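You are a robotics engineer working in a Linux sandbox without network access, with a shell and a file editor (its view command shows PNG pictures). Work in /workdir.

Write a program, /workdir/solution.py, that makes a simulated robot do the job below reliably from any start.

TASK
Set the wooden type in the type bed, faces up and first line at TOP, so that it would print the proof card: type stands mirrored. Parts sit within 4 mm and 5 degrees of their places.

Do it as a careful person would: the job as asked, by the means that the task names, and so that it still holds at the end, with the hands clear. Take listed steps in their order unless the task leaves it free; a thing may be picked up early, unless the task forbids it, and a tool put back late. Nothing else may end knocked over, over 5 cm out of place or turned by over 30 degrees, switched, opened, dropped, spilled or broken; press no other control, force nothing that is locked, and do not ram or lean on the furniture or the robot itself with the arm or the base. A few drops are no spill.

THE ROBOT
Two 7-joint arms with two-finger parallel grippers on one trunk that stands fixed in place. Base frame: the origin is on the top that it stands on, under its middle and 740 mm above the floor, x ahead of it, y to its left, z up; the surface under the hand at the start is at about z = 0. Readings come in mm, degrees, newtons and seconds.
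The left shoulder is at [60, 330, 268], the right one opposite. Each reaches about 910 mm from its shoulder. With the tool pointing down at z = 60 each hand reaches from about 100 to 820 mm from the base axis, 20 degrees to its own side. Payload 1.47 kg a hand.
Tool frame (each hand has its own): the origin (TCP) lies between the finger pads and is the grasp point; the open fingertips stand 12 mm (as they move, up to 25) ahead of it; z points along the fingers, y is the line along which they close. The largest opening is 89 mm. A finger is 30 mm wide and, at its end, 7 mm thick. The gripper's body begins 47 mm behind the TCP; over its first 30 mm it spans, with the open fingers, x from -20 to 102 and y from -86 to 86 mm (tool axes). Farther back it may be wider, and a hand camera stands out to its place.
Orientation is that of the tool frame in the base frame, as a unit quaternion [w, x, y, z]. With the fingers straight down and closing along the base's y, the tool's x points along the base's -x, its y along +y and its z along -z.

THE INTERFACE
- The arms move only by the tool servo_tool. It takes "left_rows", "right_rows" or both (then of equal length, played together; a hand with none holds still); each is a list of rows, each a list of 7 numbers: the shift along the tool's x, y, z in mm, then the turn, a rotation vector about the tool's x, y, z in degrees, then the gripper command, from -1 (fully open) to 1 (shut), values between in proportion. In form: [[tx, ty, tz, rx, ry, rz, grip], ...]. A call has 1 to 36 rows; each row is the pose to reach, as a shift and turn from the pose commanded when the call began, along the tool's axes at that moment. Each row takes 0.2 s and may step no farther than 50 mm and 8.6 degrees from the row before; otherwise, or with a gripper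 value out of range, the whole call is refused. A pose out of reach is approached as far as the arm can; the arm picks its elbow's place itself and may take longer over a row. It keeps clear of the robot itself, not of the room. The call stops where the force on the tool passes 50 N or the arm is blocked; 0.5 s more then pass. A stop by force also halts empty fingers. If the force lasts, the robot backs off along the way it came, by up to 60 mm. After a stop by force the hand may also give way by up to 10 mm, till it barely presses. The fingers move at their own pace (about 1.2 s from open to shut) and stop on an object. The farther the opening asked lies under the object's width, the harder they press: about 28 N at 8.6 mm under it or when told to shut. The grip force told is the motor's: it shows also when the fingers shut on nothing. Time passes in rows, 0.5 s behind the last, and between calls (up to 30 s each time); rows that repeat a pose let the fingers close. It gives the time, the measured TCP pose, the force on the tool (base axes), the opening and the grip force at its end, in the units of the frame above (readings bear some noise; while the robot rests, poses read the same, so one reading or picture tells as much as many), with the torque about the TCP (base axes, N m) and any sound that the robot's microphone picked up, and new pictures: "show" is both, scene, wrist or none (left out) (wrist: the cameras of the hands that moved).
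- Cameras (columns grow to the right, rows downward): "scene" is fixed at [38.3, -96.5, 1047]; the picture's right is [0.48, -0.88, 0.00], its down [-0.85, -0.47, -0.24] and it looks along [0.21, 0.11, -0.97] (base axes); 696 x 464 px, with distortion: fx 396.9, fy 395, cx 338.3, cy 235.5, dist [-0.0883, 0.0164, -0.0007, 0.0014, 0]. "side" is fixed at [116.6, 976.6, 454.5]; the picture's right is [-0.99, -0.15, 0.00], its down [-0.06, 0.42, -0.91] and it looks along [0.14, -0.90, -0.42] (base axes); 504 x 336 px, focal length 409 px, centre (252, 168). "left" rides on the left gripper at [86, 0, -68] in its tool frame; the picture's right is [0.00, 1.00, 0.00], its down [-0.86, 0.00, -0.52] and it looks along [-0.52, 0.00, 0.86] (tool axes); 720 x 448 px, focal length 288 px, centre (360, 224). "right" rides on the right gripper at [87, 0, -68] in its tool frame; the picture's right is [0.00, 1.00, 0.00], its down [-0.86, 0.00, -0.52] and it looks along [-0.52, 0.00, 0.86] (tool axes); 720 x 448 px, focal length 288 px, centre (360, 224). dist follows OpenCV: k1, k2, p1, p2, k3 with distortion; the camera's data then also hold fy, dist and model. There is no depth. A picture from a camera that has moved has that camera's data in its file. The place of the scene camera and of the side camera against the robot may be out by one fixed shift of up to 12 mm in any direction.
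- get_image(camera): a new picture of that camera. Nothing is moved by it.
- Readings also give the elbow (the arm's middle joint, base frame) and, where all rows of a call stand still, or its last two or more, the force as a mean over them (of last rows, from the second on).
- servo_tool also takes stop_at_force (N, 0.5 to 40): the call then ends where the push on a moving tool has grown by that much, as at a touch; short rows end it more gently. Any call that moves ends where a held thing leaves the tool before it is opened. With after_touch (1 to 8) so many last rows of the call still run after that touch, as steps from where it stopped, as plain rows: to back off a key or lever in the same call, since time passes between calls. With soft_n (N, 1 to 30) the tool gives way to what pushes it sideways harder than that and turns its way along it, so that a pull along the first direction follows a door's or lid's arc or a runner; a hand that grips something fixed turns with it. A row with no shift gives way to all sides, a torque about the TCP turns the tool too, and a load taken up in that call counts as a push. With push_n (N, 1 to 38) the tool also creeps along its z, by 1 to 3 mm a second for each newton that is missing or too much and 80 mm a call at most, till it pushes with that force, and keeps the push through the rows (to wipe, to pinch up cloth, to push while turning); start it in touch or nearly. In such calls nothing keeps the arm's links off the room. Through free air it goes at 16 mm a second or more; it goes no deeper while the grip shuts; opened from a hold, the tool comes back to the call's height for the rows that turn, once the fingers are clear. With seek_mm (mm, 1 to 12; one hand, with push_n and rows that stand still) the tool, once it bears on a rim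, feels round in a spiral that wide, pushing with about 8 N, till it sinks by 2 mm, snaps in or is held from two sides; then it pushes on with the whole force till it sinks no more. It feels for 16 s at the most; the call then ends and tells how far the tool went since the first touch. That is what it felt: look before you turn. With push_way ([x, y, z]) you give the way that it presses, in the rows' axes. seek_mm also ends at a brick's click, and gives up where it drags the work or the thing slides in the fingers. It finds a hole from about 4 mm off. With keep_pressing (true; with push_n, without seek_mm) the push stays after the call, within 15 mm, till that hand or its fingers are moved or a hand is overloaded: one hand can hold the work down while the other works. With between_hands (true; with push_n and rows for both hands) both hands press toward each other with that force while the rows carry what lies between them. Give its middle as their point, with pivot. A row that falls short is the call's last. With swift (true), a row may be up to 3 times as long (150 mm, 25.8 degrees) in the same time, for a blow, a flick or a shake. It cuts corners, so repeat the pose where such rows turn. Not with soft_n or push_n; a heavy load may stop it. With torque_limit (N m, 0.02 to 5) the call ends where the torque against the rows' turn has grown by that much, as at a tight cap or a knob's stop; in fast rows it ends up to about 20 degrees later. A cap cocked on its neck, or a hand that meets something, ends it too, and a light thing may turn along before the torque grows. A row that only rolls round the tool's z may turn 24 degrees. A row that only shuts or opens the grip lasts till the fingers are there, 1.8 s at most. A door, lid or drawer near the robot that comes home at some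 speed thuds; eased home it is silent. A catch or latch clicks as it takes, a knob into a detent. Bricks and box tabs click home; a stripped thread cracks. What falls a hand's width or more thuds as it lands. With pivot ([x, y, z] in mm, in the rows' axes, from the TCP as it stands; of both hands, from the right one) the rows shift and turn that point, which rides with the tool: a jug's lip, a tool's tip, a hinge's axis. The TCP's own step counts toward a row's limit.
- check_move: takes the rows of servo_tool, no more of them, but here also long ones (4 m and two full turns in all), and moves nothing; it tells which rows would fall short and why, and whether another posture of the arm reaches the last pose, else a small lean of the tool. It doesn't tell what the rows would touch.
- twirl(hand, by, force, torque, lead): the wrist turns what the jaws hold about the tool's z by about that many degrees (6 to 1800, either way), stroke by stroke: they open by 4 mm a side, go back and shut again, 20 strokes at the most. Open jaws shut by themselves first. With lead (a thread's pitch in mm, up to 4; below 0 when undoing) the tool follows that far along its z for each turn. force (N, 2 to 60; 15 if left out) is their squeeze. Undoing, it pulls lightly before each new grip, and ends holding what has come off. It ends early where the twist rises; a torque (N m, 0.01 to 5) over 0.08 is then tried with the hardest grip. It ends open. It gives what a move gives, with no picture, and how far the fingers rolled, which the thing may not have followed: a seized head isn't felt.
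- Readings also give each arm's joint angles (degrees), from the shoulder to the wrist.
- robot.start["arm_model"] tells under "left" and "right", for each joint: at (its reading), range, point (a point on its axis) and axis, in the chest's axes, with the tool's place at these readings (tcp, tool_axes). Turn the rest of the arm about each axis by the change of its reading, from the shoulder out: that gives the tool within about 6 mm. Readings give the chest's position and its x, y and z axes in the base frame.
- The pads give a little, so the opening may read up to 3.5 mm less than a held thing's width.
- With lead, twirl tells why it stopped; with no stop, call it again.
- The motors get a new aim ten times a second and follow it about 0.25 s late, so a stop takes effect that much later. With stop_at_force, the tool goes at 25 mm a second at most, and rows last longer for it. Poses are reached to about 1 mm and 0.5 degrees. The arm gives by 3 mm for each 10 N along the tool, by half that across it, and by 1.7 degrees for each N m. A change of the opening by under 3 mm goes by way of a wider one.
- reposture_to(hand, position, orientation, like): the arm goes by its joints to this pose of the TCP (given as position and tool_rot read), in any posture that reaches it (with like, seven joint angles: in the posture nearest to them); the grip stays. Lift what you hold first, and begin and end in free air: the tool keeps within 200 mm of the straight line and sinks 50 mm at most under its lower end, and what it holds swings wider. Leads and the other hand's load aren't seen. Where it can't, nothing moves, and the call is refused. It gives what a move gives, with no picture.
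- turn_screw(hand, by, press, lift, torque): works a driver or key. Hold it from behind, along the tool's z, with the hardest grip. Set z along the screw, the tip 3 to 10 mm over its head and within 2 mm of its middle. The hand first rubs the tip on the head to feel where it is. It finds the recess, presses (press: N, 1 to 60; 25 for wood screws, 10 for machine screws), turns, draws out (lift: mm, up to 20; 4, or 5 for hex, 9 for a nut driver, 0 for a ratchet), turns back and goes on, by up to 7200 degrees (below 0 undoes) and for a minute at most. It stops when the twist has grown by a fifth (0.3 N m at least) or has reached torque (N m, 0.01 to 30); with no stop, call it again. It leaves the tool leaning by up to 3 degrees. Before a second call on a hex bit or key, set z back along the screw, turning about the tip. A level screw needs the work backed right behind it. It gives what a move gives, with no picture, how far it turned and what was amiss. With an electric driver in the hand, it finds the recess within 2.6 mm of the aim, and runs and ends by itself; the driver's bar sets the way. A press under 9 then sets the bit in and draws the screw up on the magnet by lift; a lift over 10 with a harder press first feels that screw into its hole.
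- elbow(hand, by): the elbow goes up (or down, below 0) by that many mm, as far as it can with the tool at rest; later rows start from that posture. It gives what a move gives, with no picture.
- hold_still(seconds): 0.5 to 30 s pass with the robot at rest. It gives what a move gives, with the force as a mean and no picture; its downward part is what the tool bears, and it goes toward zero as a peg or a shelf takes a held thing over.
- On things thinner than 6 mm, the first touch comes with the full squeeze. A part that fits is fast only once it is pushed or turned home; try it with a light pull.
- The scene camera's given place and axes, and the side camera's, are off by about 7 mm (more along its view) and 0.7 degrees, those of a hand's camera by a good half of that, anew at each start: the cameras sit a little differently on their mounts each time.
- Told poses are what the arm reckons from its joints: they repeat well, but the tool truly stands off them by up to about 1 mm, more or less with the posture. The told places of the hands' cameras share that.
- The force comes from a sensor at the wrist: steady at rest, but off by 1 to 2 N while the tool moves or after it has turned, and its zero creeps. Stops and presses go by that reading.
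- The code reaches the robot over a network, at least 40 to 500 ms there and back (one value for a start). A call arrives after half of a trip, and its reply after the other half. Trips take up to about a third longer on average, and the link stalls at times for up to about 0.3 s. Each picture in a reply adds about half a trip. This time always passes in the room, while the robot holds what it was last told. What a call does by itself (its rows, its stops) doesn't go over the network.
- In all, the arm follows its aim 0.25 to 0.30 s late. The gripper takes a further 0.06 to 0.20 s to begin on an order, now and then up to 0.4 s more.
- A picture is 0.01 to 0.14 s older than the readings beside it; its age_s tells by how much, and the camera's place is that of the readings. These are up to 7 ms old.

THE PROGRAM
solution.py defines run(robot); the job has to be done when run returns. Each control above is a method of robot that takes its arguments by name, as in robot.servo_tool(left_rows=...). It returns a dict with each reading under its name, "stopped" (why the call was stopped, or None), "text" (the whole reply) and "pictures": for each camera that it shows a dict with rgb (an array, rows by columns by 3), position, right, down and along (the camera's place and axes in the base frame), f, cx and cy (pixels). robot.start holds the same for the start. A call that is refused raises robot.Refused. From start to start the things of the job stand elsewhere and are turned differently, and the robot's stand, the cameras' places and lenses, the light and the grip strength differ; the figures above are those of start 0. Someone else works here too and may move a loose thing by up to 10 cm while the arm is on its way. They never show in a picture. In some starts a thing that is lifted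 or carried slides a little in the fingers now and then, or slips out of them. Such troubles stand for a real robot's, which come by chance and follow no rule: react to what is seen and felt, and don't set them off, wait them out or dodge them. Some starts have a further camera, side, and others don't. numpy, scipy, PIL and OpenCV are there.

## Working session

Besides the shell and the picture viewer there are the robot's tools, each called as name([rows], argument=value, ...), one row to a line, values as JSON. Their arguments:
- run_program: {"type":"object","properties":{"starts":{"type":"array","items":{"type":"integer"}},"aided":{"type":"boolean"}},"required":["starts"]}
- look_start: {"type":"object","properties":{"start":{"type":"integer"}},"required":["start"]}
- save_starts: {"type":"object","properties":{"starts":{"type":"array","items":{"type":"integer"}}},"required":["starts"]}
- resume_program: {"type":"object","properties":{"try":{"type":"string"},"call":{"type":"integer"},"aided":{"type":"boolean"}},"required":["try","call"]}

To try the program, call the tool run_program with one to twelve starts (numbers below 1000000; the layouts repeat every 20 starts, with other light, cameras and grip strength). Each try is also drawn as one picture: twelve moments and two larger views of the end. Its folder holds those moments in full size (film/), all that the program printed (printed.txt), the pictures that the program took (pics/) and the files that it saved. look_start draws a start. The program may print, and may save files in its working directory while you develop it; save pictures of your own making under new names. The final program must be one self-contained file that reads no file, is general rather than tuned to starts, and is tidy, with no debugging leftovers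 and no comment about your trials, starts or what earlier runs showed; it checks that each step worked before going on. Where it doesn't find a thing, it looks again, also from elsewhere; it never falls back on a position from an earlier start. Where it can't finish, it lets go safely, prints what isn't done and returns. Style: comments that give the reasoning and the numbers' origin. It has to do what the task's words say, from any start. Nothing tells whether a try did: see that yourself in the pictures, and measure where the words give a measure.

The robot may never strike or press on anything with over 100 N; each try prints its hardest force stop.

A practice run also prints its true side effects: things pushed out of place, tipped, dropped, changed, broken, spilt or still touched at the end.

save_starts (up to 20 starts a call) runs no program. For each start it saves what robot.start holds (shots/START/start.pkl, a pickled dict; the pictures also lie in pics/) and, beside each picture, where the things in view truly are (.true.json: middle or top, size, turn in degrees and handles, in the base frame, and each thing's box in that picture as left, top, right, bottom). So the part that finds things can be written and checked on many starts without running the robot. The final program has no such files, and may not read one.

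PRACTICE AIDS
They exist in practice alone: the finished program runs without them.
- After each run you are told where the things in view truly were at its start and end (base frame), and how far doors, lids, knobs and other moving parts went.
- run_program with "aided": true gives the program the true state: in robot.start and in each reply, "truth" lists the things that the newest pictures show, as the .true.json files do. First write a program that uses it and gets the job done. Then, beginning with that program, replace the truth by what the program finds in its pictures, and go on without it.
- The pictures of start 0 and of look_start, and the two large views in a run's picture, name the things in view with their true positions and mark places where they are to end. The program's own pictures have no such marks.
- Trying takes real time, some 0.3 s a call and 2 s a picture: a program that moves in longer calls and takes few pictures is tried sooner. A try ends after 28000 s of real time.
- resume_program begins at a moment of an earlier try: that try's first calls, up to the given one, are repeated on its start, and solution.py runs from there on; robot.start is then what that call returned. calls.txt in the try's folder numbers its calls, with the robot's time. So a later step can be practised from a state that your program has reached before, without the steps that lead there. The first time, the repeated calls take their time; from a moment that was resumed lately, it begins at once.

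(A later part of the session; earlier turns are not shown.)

```bash
cd /workdir; cat src/2_vision.py
```

```text
# ------------------------------------------------------------------- seeing

# Mixes of red, green and blue that are zero on anything grey.  INK is also
# about zero on wood, and PINE on ink.  BROWN falls from the bed's frame to its
# steel floor, whether that shines or lies in shadow.
INK, PINE, WARM, BROWN, LIGHT = (1, -2, 1), (0, 1, -1), (1, 0, -1), (0.6, 0, -1), (1, 1, 1)


def sample(image, uv, outside=0.0):
    """Values of an image at fractional pixel places."""
    flat = np.nan_to_num(uv, nan=-9).clip(-9, 9999).astype(np.float32).reshape(-1, uv.shape[-2], 2)
    return cv2.remap(image, flat, None, cv2.INTER_LINEAR, borderValue=outside).reshape(uv.shape[:-1])


def grid(half_x, half_y, cell):
    """Points of a frame's plane z = 0 laid out as a picture, x right and y up."""
    nx, ny = round(half_x / cell), round(half_y / cell)
    x, y = np.meshgrid(np.arange(-nx, nx + 1.0), np.arange(ny, -ny - 1.0, -1))
    return np.stack([x, y, 0 * x], -1) * cell


class View:
    """A picture with its camera.  mount is a correction in the camera's axes; fingers are boxes before it."""

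    def __init__(self, picture, mount=Pose(), fingers=()):
        self.fingers = list(fingers)
        axes = np.array([picture['right'], picture['down'], picture['along']], float).T
        self.told = Pose(Rotation.from_matrix(axes).as_matrix(), picture['position'])
        self.pose = self.told @ mount
        self.focal = np.array([picture['f'], picture.get('fy', picture['f'])])
        self.centre = np.array([picture['cx'], picture['cy']]) - 0.5
        self.dist = np.array(picture.get('dist', np.zeros(5)), float)
        self.raw = np.asarray(picture['rgb'])
        self.size = np.array(self.raw.shape[1::-1])
        self._mixes = {}

    @cached_property
    def rgb(self):
        """The picture without its colour cast: table, steel and robot are grey."""
        rgb = self.raw.astype(np.float32)
        few = cv2.blur(rgb, (5, 5))[::4, ::4].reshape(-1, 3)
        few = few[(few.min(1) > 40) & (few.max(1) < 245)]
        gain = np.ones(3, np.float32)
        for spread in (1.3, 1.12):
            grey = few[(few * gain).max(1) < spread * (few * gain).min(1)]
            if len(grey) > 100:
                gain = np.median(grey.mean(1, keepdims=True) / grey, axis=0)
        return cv2.GaussianBlur(rgb * gain, (0, 0), 0.7)

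    def mix(self, weights):
        if weights not in self._mixes:
            self._mixes[weights] = self.rgb @ np.float32(weights)
        return self._mixes[weights]

    def share(self, weights):
        """A mix relative to the brightness, damped where it is nearly black."""
        return self.mix(weights) / (self.mix(LIGHT) + 30)

    @cached_property
    def stuff(self):
        """How much each pixel looks like the blocks' pale wood, and like ink, in any light.

        The hue is about -0.2 on pale wood, 0.2 on the bed and 0.85 on ink; grey has no warmth.
        """
        hue = self.mix(INK) / (self.mix(WARM).clip(0) + 15)
        warmth = ((self.share(WARM) - 0.035) / 0.04).clip(0, 1)
        return warmth * ((0.09 - hue) / 0.1).clip(0, 1), warmth * ((hue - 0.25) / 0.3).clip(0, 1)

    def pixels(self, local):
        """Where points given in the camera's axes show."""
        xy = local[..., :2] / np.maximum(local[..., 2:], 1e-3)
        if self.dist.any():
            k1, k2, p1, p2, k3 = self.dist
            x, y = xy[..., 0], xy[..., 1]
            r2 = np.minimum(x * x + y * y, 4)
            k = 1 + r2 * (k1 + r2 * (k2 + r2 * k3))
            xy = np.stack([x * k + 2 * p1 * x * y + p2 * (r2 + 2 * x * x),
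                           y * k + 2 * p2 * x * y + p1 * (r2 + 2 * y * y)], -1)
        return xy * self.focal + self.centre

    def project(self, points):
        return self.pixels(self.pose.inv(points))

    def inside(self, uv, margin=3):
        return ((uv >= margin) & (uv <= self.size - 1 - margin)).all(-1)

    def rays(self, uv):
        xy = (np.asarray(uv, float).reshape(-1, 1, 2) - self.centre) / self.focal
        xy = cv2.undistortPoints(xy, np.eye(3), self.dist)[:, 0]
        return np.c_[xy, np.ones(len(xy))] @ self.pose.R.T

    def on_level(self, uv, z):
        """The points at height z that these pixels show."""
        rays = self.rays(uv)
        return self.pose.p + rays * ((z - self.pose.p[2]) / np.minimum(rays[:, 2:], -1e-3))

    def grain(self, point):
        """The longer side of a pixel on a level face at this point."""
        way = point - self.pose.p
        return (way @ self.pose.R[:, 2]) / self.focal[0] * norm(way) / max(-way[2], 1)

    @cached_property
    def ink_spots(self):
        """Pixels of each red patch.  Ink has a share of 0.2 to 0.5, the bed's wood under 0.05.

        Glare lowers the share but leaves the hue.
        """
        share = self.share(INK)
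        red = (share > 0.13) | ((share > 0.05) & (self.mix(INK) > np.maximum(0.6 * self.mix(WARM), 20)))
        count, labels, stats, _ = cv2.connectedComponentsWithStats(red.astype(np.uint8))
        spots = []
        for k in range(1, count):
            left, top, width, height, area = stats[k]
            if 12 < area < 15000:
                rows, columns = np.nonzero(labels[top:top + height, left:left + width] == k)
                spots.append(np.c_[columns + left, rows + top])
        return spots


# Faces are compared on a patch that holds the widest one in any turn.
PATCH_HALF, PATCH_CELL, PATCH_TURNS = 30.0, 1.25, np.arange(0, 360, 5)
PATCH = grid(PATCH_HALF, PATCH_HALF, PATCH_CELL)


def draw(polygons, shape, fine=4):
    """How much of each pixel the polygons cover; a polygon inside another is a hole."""
    canvas = np.zeros((shape[0] * fine, shape[1] * fine), np.uint8)
    cv2.fillPoly(canvas, [np.round(((p + 0.5) * fine - 0.5) * 16).astype(np.int32) for p in polygons], 255, shift=4)
    return cv2.resize(canvas, shape[::-1], interpolation=cv2.INTER_AREA).astype(np.float32) / 255


def draw_face(sort, pose):
    cells = [(pose(np.c_[r, 0 * r[:, 0]])[:, :2] * (1, -1) + PATCH_HALF) / PATCH_CELL for r in rings(sort)]
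    return draw(cells, PATCH.shape[:2])


@cache
def ink_middle(sort):
    cover = draw_face(sort, Pose())
    return (PATCH * cover[..., None]).sum((0, 1)) / cover.sum()


@cache
def face_patterns(blur):
    """Every face in every turn about the middle of its ink, ready to be correlated."""
    patterns = []
    for sort, yaw in product(WIDTH, PATCH_TURNS):
        cover = draw_face(sort, Pose.flat(0, 0, yaw=yaw) @ Pose(p=-ink_middle(sort)))
        cover = cv2.GaussianBlur(cover, (0, 0), blur / PATCH_CELL).ravel()
        patterns.append(unit(cover - cover.mean()))
    return np.array(patterns).reshape(len(WIDTH), len(PATCH_TURNS), -1)


def match_spot(view, spot, place, blur):
    """Correlate one red patch with all faces; place maps a face's plane into the room.

    Gives the scores by sort and turn, and the middle of the ink in that plane.
    """
    alone = np.zeros(view.raw.shape[:2], np.float32)
    alone[spot[:, 1], spot[:, 0]] = 1
    alone = cv2.dilate(alone, np.ones((5, 5))) * view.mix(INK).clip(0)
    patch = sample(alone, view.project(place(PATCH)))
    middle = (PATCH * patch[..., None]).sum((0, 1)) / (patch.sum() + 1e-6)
    patch = sample(alone, view.project(place(PATCH + middle)))
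    patch = cv2.GaussianBlur(patch, (0, 0), 0.6).ravel()
    return face_patterns(blur) @ unit(patch - patch.mean()), middle


class Relief:
    """Points round a flat shape with upright walls, which lies left of its rings.

    Its colour ends at the foot of a wall that faces the eye, else at the top.
    """

    def __init__(self, outline, foot, top, spacing, corner, mix):
        points, tangents = [], []
        for ring in outline:
            for a, b in zip(ring, np.roll(ring, -1, 0)):
                free = max(norm(b - a) - 2 * corner, 0)
                count = int(free / spacing) + 1
                for along in (np.arange(count) + 0.5) / count * free - free / 2:
                    points.append([*((a + b) / 2 + unit(b - a) * along), top])
                    tangents.append([*unit(b - a), 0])
        self.points, self.tangents = np.array(points), np.array(tangents)
        self.outward = np.cross(self.tangents, Z)
        self.drop, self.mix = top - foot, mix

    def edges(self, eye):
        facing = ((eye - self.points) * self.outward).sum(1) > 0
        return self.points - np.outer(facing, Z * self.drop), self.tangents, self.outward


class Body:
    """Points on the outline that a block's wooden body shows to the eye."""
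    mix = PINE

    def __init__(self, sort):
        self.half = half_size(sort)

    def edges(self, eye):
        found = []
        for i, j, si, sj in product(range(3), range(3), (1, -1), (1, -1)):
            # Side i is seen and side j isn't.  The raised face hides the far edge of the top.
            if i != j and si * eye[i] > self.half[i] and sj * eye[j] <= self.half[j]:
                if i == 2 and si > 0 and sj * eye[j] < -0.4 * eye[2]:
                    continue
                a, b, along = np.eye(3)[[i, j, 3 - i - j]]
                found += [((si * a + sj * b + t * along) * self.half, along, si * a + sj * b)
                          for t in np.linspace(-0.8, 0.8, 10)]
        return np.array(found).reshape(-1, 3, 3).transpose(1, 0, 2)


@cache
def face_relief(sort):
    return Relief(rings(sort), BODY / 2, BODY / 2 + RELIEF, 2.0, 1.5, INK)


def rectangle(x0, x1, y0, y1):
    return np.array([(x0, y0), (x1, y0), (x1, y1), (x0, y1)])


def slot_rings(lines):
    return [rectangle(-slot_length(line) / 2, slot_length(line) / 2, y - SLOT_WIDTH / 2, y + SLOT_WIDTH / 2)[::-1]
            for line, y in zip(lines, LINE_Y)]


def find_edges(view, shape, pose, hidden, reach):
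    """Search across a shape's outline for where its colour falls fastest.

    pose is the shape's in the camera's axes and reach is in pixels.  Gives the
    shape's points, where they were found and the way searched.
    """
    points, tangents, outward = shape.edges(pose.inv.p)
    uv = view.pixels(pose(points))
    keep = view.inside(uv, reach + 2)
    for box in hidden:
        keep &= ~box_hides(*box, view.pose.p, (view.pose @ pose)(points))
    points, tangents, outward, uv = points[keep], tangents[keep], outward[keep], uv[keep]
    if not len(points):
        return points, uv, uv
    across = unit(view.pixels(pose(points + 0.1 * tangents)) - uv)[:, ::-1] * (1, -1)
    across *= np.sign(((view.pixels(pose(points + 0.1 * outward)) - uv) * across).sum(1, keepdims=True))
    steps = np.arange(-reach - 1.5, reach + 1.6, 0.5)
    profile = sample(view.mix(shape.mix), uv[:, None] + steps[:, None] * across[:, None])
    fall = profile[:, :-4] - profile[:, 4:]
    k = fall[:, 1:-1].argmax(1) + 1
    before, peak, after = (fall[np.arange(len(k)), k + d] for d in (-1, 0, 1))
    offset = steps[k + 2] + 0.25 * (after - before) / np.maximum(2 * peak - before - after, 1e-6)
    good = (peak > 4) & (peak >= before) & (peak >= after)      # grain alone stays under 4 levels
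    return points[good], (uv + offset[:, None] * across)[good], across[good]


def fit_edges(parts, poses, spread, reaches):
    """Fit numbers x, expected at 0 within spread, so that outlines meet edges.

    parts lists (view, shape, boxes that hide it) and poses(x) gives each shape's
    pose in its camera's axes.  Bright things bloom by up to a pixel, which would
    make them seem nearer, so each part's bloom is fitted as well.
    """
    count = len(spread)
    spread = np.r_[spread, np.full(len(parts), 0.7)]
    x = np.zeros(len(spread))

    def misses(x, found):
        return np.concatenate([((part[0].pixels(pose(points)) - uv) * across).sum(1) + bloom
                               for part, pose, (points, uv, across), bloom in zip(parts, poses(x), found, x[count:])])

    for reach in reaches:
        found = [find_edges(view, shape, pose, hidden, reach) for (view, shape, hidden), pose in zip(parts, poses(x))]
        miss = misses(x, found)
        slope = np.array([(misses(x + d, found) - miss) / 0.01 for d in 0.01 * np.eye(len(x))]).T
        step = 0 * x
        for scale in (reach, reach / 2, reach / 4, reach / 4):      # Cauchy weights shed false edges
            weighted = slope.T / (1 + ((miss + slope @ step) / scale) ** 2)
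            step = -np.linalg.solve(weighted @ slope + np.diag(spread ** -2), weighted @ miss + x / spread ** 2)
        x += step
    return x[:count]


def face_score(view, sort, pose):
    """Correlation of the picture's ink with this face at this pose, over the block's top."""
    top = BODY / 2 + RELIEF / 2
    w, d, _ = half_size(sort)
    corners = view.project(pose(np.c_[rectangle(-w, w, -d, d), np.full(4, top)]))
    if not view.inside(corners, 0).all():
        return 0.0
    low, high = np.floor(corners.min(0)).astype(int), np.ceil(corners.max(0)).astype(int) + 1
    seen = view.stuff[1][low[1]:high[1], low[0]:high[0]]
    covers = [draw([view.project(pose(np.c_[r, np.full(len(r), top + h)])) - low for r in rings(sort)], seen.shape)
              for h in (-RELIEF / 2, RELIEF / 2)]
    cover = cv2.GaussianBlur(np.maximum(*covers), (0, 0), 0.8)
    area = draw([corners - low], seen.shape) > 0.5
    if area.sum() < 20:
        return 0.0
    return float(unit(seen[area] - seen[area].mean()) @ unit(cover[area] - cover[area].mean()))


def fit_block(view, sort, pose, spread=(4, 4, 1e-3, 1e-3, 1e-3, 8), reaches=(3, 2, 1.5), hidden=()):
    """Refine a block's pose; spread says how free it is along and about its own axes."""
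    local = view.pose.inv @ pose
    parts = [(view, face_relief(sort), ()), (view, Body(sort), hidden)]
    x = fit_edges(parts, lambda x: [local @ Pose.step(x)] * 2, spread, reaches)
    pose = pose @ Pose.step(x)
    return Block(sort, pose, view.grain(pose.p), face_score(view, sort, pose))


def find_blocks(view, card, bed):
    """The blocks that stand face up in a picture, on the table or in a slot."""
    blocks = []
    for spot in view.ink_spots:
        if not view.inside(spot, 2).all():
            continue
        ground = FLOOR_Z if over_bed(bed, view.on_level(spot.mean(0), FLOOR_Z + BODY)[0]) else 0.0
        points = view.on_level(spot, ground + BODY + RELIEF * 0.75)
        place = Pose(p=points.mean(0))
        grain = view.grain(place.p)
        if not 12 < norm(points - place.p).max() < 34 or grain > 4 or norm(place.p - bed.p) > 600:
            continue
        if card_distance(card, np.linspace(view.pose.p, place.p, 200)).min() < 0:
            continue
        scores, middle = match_spot(view, spot, place, int(np.clip(round(1.1 * grain), 1, 3)))
        tried = []
        while len(tried) < 3 and scores.max() > max([0.75] + [t[0] - 0.04 for t in tried]):
            i, j = np.unravel_index(scores.argmax(), scores.shape)
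            sort, yaw = list(WIDTH)[i], PATCH_TURNS[j]
            pose = Pose.flat(*(place.p + middle)[:2], ground + BODY / 2, yaw) @ Pose(p=-ink_middle(sort))
            # Edges are only worth fitting where a stroke (8 mm) is several pixels wide.
            block = fit_block(view, sort, pose) if grain < 1.8 else Block(sort, pose, grain, scores[i, j])
            tried.append((scores[i, j], block))
            scores[i, abs(wrap(PATCH_TURNS - yaw)) < 40] = 0
        best = max((block for _, block in tried), key=lambda b: b.score, default=None)
        # A half-hidden face can pass for another where it is only a dozen pixels high.
        if best and best.score > (0.88 if grain < 1.8 else 0.965):
            face = best.pose((grid(0.6, 0.6, 0.6) + Z) * best.half)
            if not any(box_hides(*box, view.pose.p, face).any() for box in view.fingers):
                blocks.append(best)
    return blocks


@cache
def inked(sort):
    return draw_face(sort, Pose()) > 0.5


def cast(sort, R, p, eye, rays):
    """For a stack of poses of a block: how far each ray goes to it (or inf), and whether it meets ink."""
    half = (half_size(sort) + Z * RELIEF / 4).astype(np.float32)[:, None]
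    start = (np.einsum('nij,ni->nj', R, eye - p) - Z * RELIEF / 4).astype(np.float32)[..., None]
    way = np.swapaxes(R, 1, 2).astype(np.float32) @ rays.T.astype(np.float32) + np.float32(1e-7)
    middle, spread = -start / way, half / abs(way)
    enter = (middle - spread).max(1)
    hit = enter < (middle + spread).min(1)
    x, y, z = np.moveaxis(start + way * np.where(hit, enter, 0)[:, None], 1, 0)
    row, column = (((PATCH_HALF + v.clip(-PATCH_HALF, PATCH_HALF)) / PATCH_CELL + 0.5).astype(int) for v in (-y, x))
    # From behind, the face still shows its red walls.
    ink = np.where(start[:, 2] > half[2], (z > half[2] - 0.01) & inked(sort)[row, column], z > half[2] - RELIEF / 2)
    return np.where(hit, enter, np.inf), hit & ink


class Evidence:
    """What a picture shows round a point that the table, the bed and the known blocks don't account for."""

    def __init__(self, view, point, radius, bed, lines, blocks):
        self.eye = view.pose.p
        way = point - self.eye
        side = unit(np.cross(view.pose.R[:, 1], way))
        fan = way + grid(radius, radius, radius / 24) @ np.array([side, np.cross(side, unit(way)), way])
        self.rays = unit(fan.reshape(-1, 3))
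        uv = view.project(self.eye + self.rays)
        seen = np.array([sample(stuff, uv) for stuff in view.stuff])
        fall = np.maximum(-self.rays[:, 2], 1e-3)
        at_rim = bed.inv(self.eye + self.rays * ((self.eye[2] - RIM_Z) / fall)[:, None])
        self.depth = (self.eye[2] - bed_height(lines, at_rim)) / fall
        known = 0 * seen
        for block in blocks:
            (depth,), (ink,) = cast(block.sort, block.pose.R[None], block.pose.p[None], self.eye, self.rays)
            known = np.where(depth < self.depth, [~ink, ink], known)
            self.depth = np.minimum(depth, self.depth)
        clear = view.inside(uv)
        for box in view.fingers:
            clear &= ~box_hides(*box, self.eye, self.eye + self.rays * norm(way))
        # By how much wood, or ink, would match the pixel better than what is known.
        self.gain = np.array([((seen - known) ** 2 - (seen - stuff[:, None]) ** 2).sum(0) for stuff in np.eye(2)]) * clear

    def weigh(self, sort, R, p):
        """For a stack of poses of a block: the gain over the rays that it takes up, and their number."""
        depth, ink = cast(sort, R, p, self.eye, self.rays)
        shown = depth < self.depth + 1
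        return np.array([(np.where(ink, self.gain[1], self.gain[0]) * shown).sum(1), shown.sum(1)])


def fit_fallen(evidence, sort, point, spread):
    """The gain from a block that lies any way up near a point, and that block, scored by its gain per ray.

    Random poses are tried and the best ones refined by ever smaller random steps.
    """
    random = np.random.default_rng(0)
    quarter_turns = Rotation.create_group('O').as_matrix()

    def rate(R, p):
        return np.concatenate([sum(e.weigh(sort, R[k:k + 50], p[k:k + 50])[0] for e in evidence)
                               for k in range(0, len(R), 50)])

    def refine(R, p, count, sizes):
        scores = rate(R, p)
        best = scores.argsort()[::-1][:count]
        R, p, scores = R[best], p[best], scores[best]
        for size in sizes:
            R2, p2 = from_rotvec(random.normal(0, 2.5 * size, p.shape)) @ R, p + random.normal(0, size, p.shape)
            scores2 = rate(R2, p2)
            better = scores2 > scores
            R[better], p[better], scores[better] = R2[better], p2[better], scores2[better]
        best = scores.argsort()[::-1]
        return R[best], p[best]

    R, p = Rotation.random(1000, random).as_matrix(), random.normal(point, spread, (1000, 3))
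    R, p = refine(R, p, 50, np.geomspace(5, 1, 80))
    # A box looks much the same after quarter turns, so those are tried as well.
    R, p = refine((R[:3, None] @ quarter_turns).reshape(-1, 3, 3), p[:3].repeat(24, 0), 24, np.geomspace(2, 0.7, 40))
    R, p = refine(R, p, 5, np.geomspace(1, 0.2, 80))
    gain, rays = sum(e.weigh(sort, R[:1], p[:1])[:, 0] for e in evidence)
    return gain, Block(sort, Pose(R[0], p[0]), 0.7, gain / max(rays, 300))


def bed_height(lines, points):
    """The height of the bed, or of the table, under points given in the bed's frame."""
    x, y = abs(points[..., 0]), points[..., 1]
    height = RIM_Z * ((x < BED_HALF_WIDTH) & (y > BED_FOOT) & (y < BED_HEAD))
    for line, middle in zip(lines, LINE_Y):
        height[(x < slot_length(line) / 2) & (abs(y - middle) < SLOT_WIDTH / 2)] = FLOOR_Z
    return height


def bed_box(bed):
    return (bed @ Pose(p=(0, (BED_HEAD + BED_FOOT) / 2, 0)),
            np.array([BED_HALF_WIDTH, (BED_HEAD - BED_FOOT) / 2, RIM_Z]))


def over_bed(bed, point, margin=0.0):
    return box_distance(*bed_box(bed), point * (1, 1, 0)) < margin


def find_bed(view, lines, around, reach, turns):
    """The bed's pose within reach of a guess, to about 2 mm, or None.

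    It is the brown frame with three grey slots; the white word marks its TOP.
    """
    cell, half = 2.5, 160.0
    uv = view.project(around(grid(reach + half, reach + half, cell) + Z * RIM_Z))
    brown = sample(view.share(WARM).clip(0, 0.12), uv, 0.04)
    outline = [rectangle(-BED_HALF_WIDTH, BED_HALF_WIDTH, BED_FOOT, BED_HEAD)] + slot_rings(lines)
    side = 2 * round(half / cell) + 1
    found = []
    for yaw in turns:
        pattern = draw([(r @ turn(2, yaw)[:2, :2].T * (1, -1) + half) / cell for r in outline], (side, side))
        _, score, _, (column, row) = cv2.minMaxLoc(cv2.matchTemplate(brown, pattern, cv2.TM_CCOEFF_NORMED))
        pose = around @ Pose.flat(column * cell - reach, reach - row * cell, yaw=yaw)
        head, foot = (sample(view.rgb[..., 2], view.project(pose(grid(24, 5, 2) + (0, y, RIM_Z)))).mean()
                      for y in (BED_HEAD - 15, BED_FOOT + 11))
        if head > 1.15 * foot:
            found.append((score, pose))
    score, pose = max(found, key=lambda f: f[0], default=(0, None))
    return pose if score > 0.55 else None


def bed_relief(lines):
    return Relief(slot_rings(lines), FLOOR_Z, RIM_Z, 4.0, 7.0, BROWN)


class BedOutline(Relief):
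    """The outer edges of the bed's top, where its walls and the plate under them are out of sight."""

    def __init__(self):
        super().__init__([rectangle(-BED_HALF_WIDTH, BED_HALF_WIDTH, BED_FOOT, BED_HEAD)], RIM_Z, RIM_Z, 4, 5, BROWN)

    def edges(self, eye):
        away = ((eye - self.points) * self.outward).sum(1) < -10
        return self.points[away], self.tangents[away], self.outward[away]


def card_distance(card, points):
    """Distance from the wedge that the card and its stand fill (too small beside its corners)."""
    x, y, z = np.moveaxis(card.inv(points), -1, 0)
    slope = np.radians(CARD_SLOPE)
    profile = np.maximum.reduce([z * np.cos(slope) - y * np.sin(slope), y - CARD_DEPTH, z - CARD_HEIGHT, -y])
    side = abs(x) - CARD_HALF_WIDTH
    return np.hypot(profile.clip(0), side.clip(0)) + np.minimum(np.maximum(profile, side), 0)


def card_face(card):
    return card @ Pose(turn(0, CARD_SLOPE))


def on_plane(plane, eye, rays):
    """Where rays meet a frame's plane z = 0, in that frame."""
    eye, rays = plane.inv(eye), rays @ plane.R
    return eye - rays * (eye[2] / np.minimum(rays[:, 2:], -1e-3))


def printed_spots(view):
    """Red patches on pale paper, as against those on wood."""
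    warm, light = view.share(WARM), view.mix(LIGHT)
    spots = []
    for spot in view.ink_spots:
        mask = np.zeros(light.shape, np.uint8)
        mask[spot[:, 1], spot[:, 0]] = 1
        ring = cv2.dilate(mask, np.ones((7, 7))) > cv2.dilate(mask, np.ones((3, 3)))
        if np.median(warm[ring]) < 0.1 and np.median(light[ring]) > 1.5 * np.median(light[mask > 0]):
            spots.append(spot)
    return spots


def read_card(view):
    """The card's pose and its three lines, or None unless all of them can be read."""
    spots = printed_spots(view)
    if len(spots) < 3:
        return None
    pixels = np.vstack(spots)
    rays = view.rays(pixels[::len(pixels) // 700 + 1])

    def on_lines(yaw, distance):
        """How well the ink keeps to the three lines if the card stands so."""
        card = Pose.flat(0, 0, yaw=yaw) @ Pose(p=Y * distance)
        up = on_plane(card_face(card), view.pose.p, rays)[:, 1:2]
        return np.clip((16 * PROOF_SCALE + 2 - abs(up - PROOF_LINES).min(1)) / 5, -1, 1).sum(), yaw, distance, card

    # The card faces the robot from somewhere within its reach.
    _, yaw, distance, _ = max(on_lines(a, d) for a, d in product(range(-150, -29, 4), range(200, 800, 6)))
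    *_, card = max(on_lines(yaw + a, distance + d) for a, d in product(np.arange(-4, 4.1, 0.5), range(-20, 21)))
    face = card_face(card)
    letters = [[], [], []]
    for spot in view.ink_spots:
        points = on_plane(face, view.pose.p, view.rays(spot))
        middle = (points.min(0) + points.max(0)) / 2
        line = abs(middle[1] - PROOF_LINES).argmin()
        if abs(middle[1] - PROOF_LINES[line]) < 10 and 30 < np.ptp(points[:, 1]) < 50:
            # Print is the mirror image of type, so the patch is taken from right to left.
            scores, _ = match_spot(view, spot, lambda p: face(middle + p * (-PROOF_SCALE, PROOF_SCALE, 0)), 1)
            if scores[:, 0].max() > 0.8:
                letters[line].append((middle[0], list(WIDTH)[scores[:, 0].argmax()]))
    # The lines are centred and closely set, so every letter implies the same
    # middle of the card, unless one is hidden or misread.
    middles = []
    for line in letters:
        line.sort()
        widths = np.array([WIDTH[sort] for _, sort in line]) * PROOF_SCALE
        middles += list([x for x, _ in line] - (widths.cumsum() - widths / 2 - widths.sum() / 2))
    if not all(letters) or np.ptp(middles) > 9:
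        return None
    return card @ Pose(p=X * np.mean(middles)), tuple(''.join(sort for _, sort in line) for line in letters)
```

```bash
cd /workdir; cat src/3_arm.py; cat src/debug.py
```

```text
# ---------------------------------------------------------------- the robot

# robot.start['arm_model'] with all joints turned to zero: each joint's offset
# from the one before.  They turn about z and y by turns.  The left arm is the
# right one mirrored, so its z joints read with the other sign.
SHOULDER = np.array([60.0, -330.0, 268.0])
JOINT_OFFSETS = np.array([(0, 0, 0), (0, 0, 0), (0, 0, 0), (52.5, 0, 293), (-77.5, 0, 342.5), (0, 0, 0), (-76, 0, 97)])
TOOL_LENGTH = 150.0
# The joints' ranges less a reserve: near an end the arm swings its elbow out by itself.
JOINT_RANGES = np.array([(-163, 163), (-108, 110), (-163, 163), (35, 177), (-163, 163), (8, 168), (-163, 163)])
FULL_OPENING = 89.0
FINGER_HALF_WIDTH = 15.0
HAND_CAMERA = np.array([86.0, 0.0, -68.0])


def beads(*capsules):
    """Balls (x, y, z, radius) strung along capsules given as (from, to, radius)."""
    return np.array([(*p, r) for a, b, r in capsules
                     for p in np.linspace(a, b, int(np.ceil(norm(np.subtract(b, a)) / r)) + 1)], float)


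# The right arm's links in their joints' frames, and the camera mast between
# the arms, from their silhouettes in the fixed cameras.
LINKS = {
    0: beads(((0, 0, -250), (0, 0, 0), 51), ((0, 0, -268), (0, 0, -268), 64), ((-60, 0, -232), (-85, 0, -232), 26)),
    2: beads(((0, 72, 0), (0, 72, 125), 49), ((0, 0, 120), (0, 0, 230), 48)),
    4: beads(((0, 20, 0), (0, -75, 0), 47), ((-77, -70, 85), (-77, -70, 85), 46), ((-77, 0, 85), (-77, 0, 185), 45)),
    5: beads(((0, -40, -115), (0, -72, -80), 32), ((0, -72, -50), (0, -68, 0), 30)),
    6: beads(((0, -55, 0), (0, 22, 0), 39), ((-38, 10, 0), (-38, 10, 0), 40), ((-76, 0, 0), (-76, 0, 90), 39)),
}
MAST = beads(((0, 0, 10), (0, 0, 70), 45), ((-85, 0, 102), (48, 0, 102), 24), ((-15, 0, 110), (-150, 0, 740), 26))


def tip_ahead(opening):
    """How far the fingertips stand ahead of the TCP, by touching the table at these openings."""
    return np.interp(opening, (0, 18, 36, 49, 67, 89), (24.3, 25.0, 24.5, 23.1, 19.4, 12.3))


@cache
def hand_balls(opening):
    """Balls that fill the hand, in the tool's frame."""
    tip = tip_ahead(opening)
    parts = [((0, -25, -72), (0, 25, -72), 24), ((0, -20, -100), (0, 20, -100), 32), ((0, -8, -130), (0, 8, -130), 38),
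             ((55, 0, -103), (55, 0, -103), 12), ((86, 0, -82), (86, 0, -82), 22)]
    for side in (1, -1):
        for thickness, back in ((7, 3.5), (7, 10), (12, 21), (13, 32)):
            x, y = FINGER_HALF_WIDTH - thickness / 2, side * (opening + thickness) / 2
            parts.append(((-x, y, tip - back), (x, y, tip - back), thickness / 2))
        parts.append(((0, side * (opening / 2 + 10), tip - 48), (0, side * (opening / 2 + 25), -60), 16))
    return beads(*parts)


def carry(balls, R, p):
    """Balls moved by one frame or by a stack of frames."""
    centres = balls[:, :3] @ np.swapaxes(R, -1, -2) + p[..., None, :]
    return np.concatenate([centres, np.broadcast_to(balls[:, 3:], centres.shape[:-1] + (1,))], -1)


def ball_gap(a, b):
    a, b = a[..., :, None, :], b[..., None, :, :]
    return (norm(a[..., :3] - b[..., :3]) - a[..., 3] - b[..., 3]).min()


def pointing_down(yaw, pitch=0.0):
    """The tool's axes with its camera toward yaw; a pitch above 0 lowers the camera's side."""
    return turn(2, yaw) @ turn(0, 180) @ turn(1, -pitch)


def between(a, b, mm, degrees=8.0):
    """Poses on the straight way from a (left out) to b, in steps of at most this size."""
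    distance, angle = a.gap(b)
    count = int(max(distance / mm, angle / degrees)) + 1
    rotvec = to_rotvec(a.R.T @ b.R)
    return [Pose(a.R @ from_rotvec(rotvec * t), a.p + (b.p - a.p) * t) for t in np.arange(1, count + 1) / count]


class Arm:
    """One arm: its geometry, and its moves in terms of poses in the base frame."""

    def __init__(self, robot, name, readings):
        self.robot, self.name, self.readings = robot, name, readings
        self.side = 1 if name == 'left' else -1
        self.shoulder = SHOULDER * (1, -self.side, 1)
        self.signs = np.array([-self.side, 1] * 3 + [-self.side])
        self.links = {k: balls * (1, -self.side, 1, 1) for k, balls in LINKS.items()}
        self.aim = self.tool            # rows count from the commanded pose, which isn't told
        self.opening = FULL_OPENING
        self.mount = None               # how the camera really sits, once that is measured
        self.held = None                # the block in the fingers, with its pose in the tool's frame

    @property
    def tool(self):
        w, *xyz = self.readings[self.name + '_tool_rot']
        return Pose(Rotation.from_quat([*xyz, w]).as_matrix(), self.readings[self.name + '_position'])

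    @property
    def width(self):
        return self.readings[self.name + '_width']

    @property
    def joints(self):
        return self.readings[self.name + '_joint angles'] * self.signs

    def link_balls(self, joints):
        R, p = np.eye(3), self.shoulder
        balls = {0: carry(self.links[0], R, p)}
        for k, offset in enumerate(JOINT_OFFSETS, 1):
            p = p + R @ offset
            R = R @ turn(2 if k % 2 else 1, joints[..., k - 1])
            if k in self.links:
                balls[k] = carry(self.links[k], R, p)
        return balls

    def balls(self):
        """The whole arm as it stands."""
        tool = self.tool
        return np.vstack([*self.link_balls(self.joints).values(), carry(hand_balls(round(self.width)), tool.R, tool.p)])

    def postures(self, tools):
        """For each tool pose the joint angles with the elbow on top; NaN where it is out of reach.

        The last joint's angle fixes the wrist, and all else follows in closed
        form; the angle that leaves the elbow's axis level is taken.
        """
        q7 = np.arange(-180, 180, 3.0)
        R6 = np.array([t.R for t in tools])[:, None] @ turn(2, 180 - q7)
        wrist = np.array([t.p for t in tools])[:, None] - self.shoulder - R6 @ (JOINT_OFFSETS[6] + Z * TOOL_LENGTH)
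        upper, fore = JOINT_OFFSETS[3:5]
        straight = np.arctan2(upper[0], upper[2]) - np.arctan2(fore[0], fore[2])
        with np.errstate(invalid='ignore'):
            q4 = straight + np.arccos((norm(wrist) ** 2 - upper @ upper - fore @ fore) / (2 * norm(upper) * norm(fore)))
            in_forearm = upper @ turn(1, np.degrees(q4)) + fore
            in_hand = np.einsum('...ij,...i->...j', R6, wrist)
            q5 = np.arcsin(-in_hand[..., 1] / in_forearm[..., 0])
        q6 = (np.arctan2(in_forearm[..., 0] * np.cos(q5), in_forearm[..., 2])
              - np.arctan2(in_hand[..., 0], in_hand[..., 2]))
        R3 = R6 @ turn(1, -np.degrees(q6)) @ turn(2, -np.degrees(q5)) @ turn(1, -np.degrees(q4))
        # With the elbow's axis level, joint 3 is at zero and joints 1 and 2 can be read off the upper arm.
        q1 = np.arctan2(-R3[..., 0, 1], R3[..., 1, 1])
        q2 = np.arctan2(-R3[..., 2, 0], R3[..., 2, 2])
        joints = wrap(np.degrees(np.stack([q1, q2, 0 * q1, q4, q5, q6, 0 * q1 + np.radians(q7)], -1)))
        elbow_under = (np.cross(wrist, R3[..., 1])[..., 2] < 0) | np.isnan(q5)
        swing = np.where(elbow_under, 9, abs(R3[..., 2, 1]) + 0.02 * abs(q5))
        best = joints[np.arange(len(tools)), swing.argmin(1)]
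        return np.where(swing.min(1, keepdims=True) < 0.15, best, np.nan)

    def to_polar(self, tool):
        """A pose as seen from the arm's column: reach, bearing, height, twist and lean (two numbers).

        Moving evenly in these numbers goes round the column and never turns the wrist past its end.
        """
        way = tool.p - self.shoulder
        bearing = heading(way)
        R = turn(2, -bearing) @ tool.R
        lean = turn_onto(-Z, R[:, 2])
        twist = heading(from_rotvec(-lean) @ R[:, 0])
        q7 = np.nan_to_num(self.postures([tool])[0, 6])
        return np.array([norm(way[:2]), bearing, tool.p[2], wrap(twist + q7) - q7, *lean[:2]])

    def from_polar(self, reach, bearing, height, twist=0.0, lean_x=0.0, lean_y=0.0):
        R = turn(2, bearing)
        return Pose(R @ from_rotvec([lean_x, lean_y, 0]) @ pointing_down(twist),
                    self.shoulder * (1, 1, 0) + R @ (reach, 0, height))

    def polar_path(self, corners):
        """Poses through polar corners, well under a row's 50 mm and 8.6 degrees apart."""
        path = []
        for a, b in zip(corners, corners[1:]):
            d = b - a
            mm = norm(np.array([d[0], np.radians(d[1]) * max(a[0], b[0]), d[2]]))
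            lean = np.radians(max(norm(a[4:]), norm(b[4:])))
            degrees = np.hypot(abs(d[1] + d[3]) + abs(d[1]) * lean, norm(d[4:]) * (1 + lean))
            if mm > 0.5 or degrees > 0.5:
                count = int(max(mm / 36, degrees / 7.8)) + 1
                path += [self.from_polar(*(a + d * k / count)) for k in range(1, count + 1)]
                path.append(path[-1])       # the arm lags by a row and would cut the corner
        return path or [self.from_polar(*corners[-1])]

    def _rows(self, path):
        rows = [np.zeros(7)]
        for step in (self.aim.inv @ tool for tool in path):
            # Past half a turn the rotation vector has to go on growing, not jump to the other way round.
            short = to_rotvec(step.R)
            rotvec = min(short, short - 360 * unit(short), key=lambda v: norm(v - rows[-1][3:6]))
            rows.append(np.r_[step.p, rotvec, np.clip(1 - 2 * self.opening / FULL_OPENING, -1, 1)])
        return np.array(rows[1:])

    def _note(self, reply, aim):
        self.readings.update(reply)
        distance, angle = self.tool.gap(aim)
        arrived = not reply['stopped'] and distance < 6 and angle < 3
        self.aim = aim if arrived else self.tool
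        return arrived

    def follow(self, path, **limits):
        """Run through tool poses; False if the arm was stopped or fell short."""
        while path:
            rows = self._rows(path[:36])
            # Far from the call's first pose a small turn changes the rotation vector by much.
            count = 1 + np.argmax(np.r_[norm(np.diff(rows[:, 3:6], axis=0)) > 8.5, True])
            reply = self.robot.servo_tool(**{self.name + '_rows': rows[:count].tolist()}, **limits)
            if not self._note(reply, path[count - 1]):
                return False
            path = path[count:]
        return True

    def can_follow(self, path):
        """Whether the robot itself finds the path in reach and clear of its own body."""
        every = int(np.ceil(len(path) / 36))
        reply = self.robot.check_move(**{self.name + '_rows': self._rows(path)[::-every][::-1].tolist()})
        return 'fall short' not in reply['text']

    def go(self, tool, mm=25.0, degrees=8.0, **limits):
        return self.follow(between(self.aim, tool, mm, degrees) + [tool], **limits)

    def rise_to(self, height, mm=12.0):
        self.go(self.aim.shifted(Z * max(height - self.aim.p[2], 0)), mm)

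    def set_opening(self, opening):
        """Move the fingers; they take 0.2 s for 15 mm, and up to 0.6 s to begin."""
        self.opening = opening
        self.follow([self.aim] * 4)

    def raise_elbow(self):
        """Bring the elbow back on top, as all plans assume; it sinks to one side as the arm swings round."""
        if abs(self.postures([self.aim])[0] - self.joints)[4:].max() > 14:
            self._note(self.robot.elbow(hand=self.name, by=100), self.aim)

    def straighten(self):
        """Undo what the posture has drifted; only for use well above the table."""
        wanted = self.postures([self.aim])[0]
        if abs(wanted - self.joints).max() > 15:
            *xyz, w = Rotation.from_matrix(self.aim.R).as_quat().tolist()
            try:
                self._note(self.robot.reposture_to(hand=self.name, position=self.aim.p.tolist(), orientation=[w, *xyz],
                                                   like=(wanted * self.signs).tolist()), self.aim)
            except self.robot.Refused:
                pass        # the present posture still serves, and every path is checked beforehand

    def picture(self):
        tool, width = self.tool, self.width
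        fingers = [(tool @ Pose(p=(0, side * (width / 2 + y), tip_ahead(width) - z)), np.array(half))
                   for side in (1, -1) for y, z, half in ((6, 20, (16, 6, 21)), (16, 62, (20, 16, 38)))]
        if self.held:
            fingers.append((tool @ self.held.pose, self.held.half + 3))
        return View(self.robot.get_image(camera=self.name)['pictures'][self.name], self.mount or Pose(), fingers)




# ======================= development harness (not part of the final program)
import pickle as _pk, time as _tm, traceback as _tb
np.set_printoptions(suppress=True, precision=1, linewidth=200)
_run = run
_LOG = []
_LIMIT = 620
_F = open('trace.txt', 'w')
def _p(*a):
    print(*a, file=_F, flush=True)
class _Spy:
    def __init__(s, r):
        s._r = r; s.start = r.start; s.Refused = r.Refused; s.n = 0; s.last = r.start
    def __getattr__(s, name):
        def f(**kw):
            try: r = getattr(s._r, name)(**kw)
            except s.Refused as e:
                _p('   REFUSED', name, e); raise
            s.n += 1
            if s.n == _LIMIT: raise Unfinished('DEV LIMIT')
            if name == 'get_image':
                c = kw['camera']; pic = dict(r['pictures'][c]); pic['png'] = cv2.imencode('.jpg', pic.pop('rgb')[..., ::-1], [cv2.IMWRITE_JPEG_QUALITY, 95, cv2.IMWRITE_JPEG_SAMPLING_FACTOR, cv2.IMWRITE_JPEG_SAMPLING_FACTOR_444])[1]
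                J = _J[0]; P = lambda p: p and (p.R, p.p)
                _LOG.append(dict(n=s.n, cam=c, pic=pic, truth=r.get('truth'), state={k: v for k, v in s.last.items() if k not in ('pictures', 'arm_model', 'text', 'truth')},
                                 mounts={a.name: P(a.mount) for a in J.arms}, held={a.name: a.held and (a.held.sort, P(a.held.pose)) for a in J.arms},
                                 bed=P(J.room.bed), card=P(J.room.card), blocks=[(b.sort, P(b.pose), b.grain) for b in J.room.blocks]))
                _p(f'   #{s.n} pic {c}')
            elif name == 'check_move':
                if 'fall short' in r['text']: _p(f'   #{s.n} CHECK', r['text'][:400])
            else:
                s.last = r
                h = kw.get('hand') or ('left' if 'left_rows' in kw else 'right')
                _p(f"   #{s.n} {name[:5]} {h[0]} n={len(kw.get(h + '_rows', []))} t={r['clock']} {r[h + '_position']} F={r[h + '_contact_force']} w={r[h + '_width']}/{r[h + '_grasp_force']} q={np.round(r[h + '_joint angles']).astype(int).tolist()}",
                   ('STOP ' + r['stopped'][:130]) if r['stopped'] else '', [('EXTRA', k[:60], v) for k, v in r.items() if k not in s.start and not any(w in k for w in ('stopped', 'text', 'mean force', 'allow a turn'))] or '')
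            return r
        return f
_J = []
def _d(o):
    if isinstance(o, Arm): return o.name
    if isinstance(o, Pose): return f'{o.p}@{o.yaw:.1f}'
    if isinstance(o, Place): return f'{o.sort}/L{o.line}/{o.push}'
    if isinstance(o, Block): return f'{o.sort}{_d(o.pose)}' + ('' if o.face_up else f'up{o.pose.R[2]}') + f'g{o.grain:.1f}s{o.score:.2f}'
    if isinstance(o, Grip): return f'Grip({o.arm.name} {_d(o.block)} tool {_d(o.tool)} z{o.tool.R[:, 2]} open {o.opening} -> {_d(o.place) if o.place else o.up})'
    if isinstance(o, (list, tuple)): return '(' + ', '.join(map(_d, o)) + ')'
    if isinstance(o, View): return 'view'
    if isinstance(o, float): return f'{o:.2f}'
    return str(o)
def _wrap(cls, name, after=None):
    f = getattr(cls, name, None)
    if not f: return
    def g(self, *a, **k):
        t = _tm.process_time(); h0 = a and isinstance(a[0], Arm) and a[0].held
        r = f(self, *a, **k)
        _p(f'{name}{_d(a[:1] if name in ("choose", "enter") else a)} = {_d(r)} [{_tm.process_time() - t:.1f}s]', after(self, a, r, h0) if after else '')
        return r
    setattr(cls, name, g)
_six = lambda p: np.array2string(np.r_[p.p, to_rotvec(p.R)], precision=2)
for _n in ('take', 'set_block', 'put_down', 'search', 'park', 'put_in', 'enter'): _wrap(Compositor, _n)
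for _n in ('choose', 'observe', 'strays'): _wrap(Room, _n)
_wrap(Compositor, 'examine', lambda s, a, r, h: f'-> {_d(s.examined)}')
_wrap(Compositor, 'calibrate', lambda s, a, r, h: f'mount {_six(a[0].mount)} bed {_d(s.room.bed)}')
_wrap(Compositor, 'survey', lambda s, a, r, h: f'card mid {_d(s.room.card @ Pose(p=Y * 81.5))} missing {s.room.missing()} {_d(s.room.blocks)}')
_wrap(Compositor, 'take_stock', lambda s, a, r, h: f'card mid {_d(s.room.card @ Pose(p=Y * 81.5))} missing {s.room.missing()} n {len(s.room.blocks)}')
_wrap(Compositor, 'sight_held', lambda s, a, r, h: f'{h.sort} d {np.round(a[0].held.pose.p - h.pose.p, 2).tolist()} {np.round(to_rotvec(a[0].held.pose.R @ h.pose.R.T), 1).tolist()} s {a[0].held.score:.3f}')
_wrap(Compositor, 'proofread', lambda s, a, r, h: 'FORME ' + ' '.join(f'{p.sort}{s.room.offset(s.room.block_at(p), p)[0][:2]}' for L in s.room.places for p in L if s.room.block_at(p)))
_route = Room.route
def _r(self, arm, start, goal, *a):
    r = _route(self, arm, start, goal, *a)
    if not r: _p('   NOROUTE', _d((start, goal)), a[0], f'{self.slack(arm, [goal], *a[:2]):.1f}')
    return r
Room.route = _r
_init = Compositor.__init__
def _i(self, r):
    _J.append(self); _init(self, r)
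Compositor.__init__ = _i
def run(robot):
    t = _tm.time()
    try: _run(_Spy(robot))
    finally:
        _pk.dump(_LOG, open('log.pkl', 'wb')); J = _J[0]
        print(f'real {_tm.time() - t:.0f} s; BED', J.room.bed and (round(float(J.room.bed.p[0]), 1), round(float(J.room.bed.p[1]), 1), round(float(J.room.bed.yaw), 2)))
```

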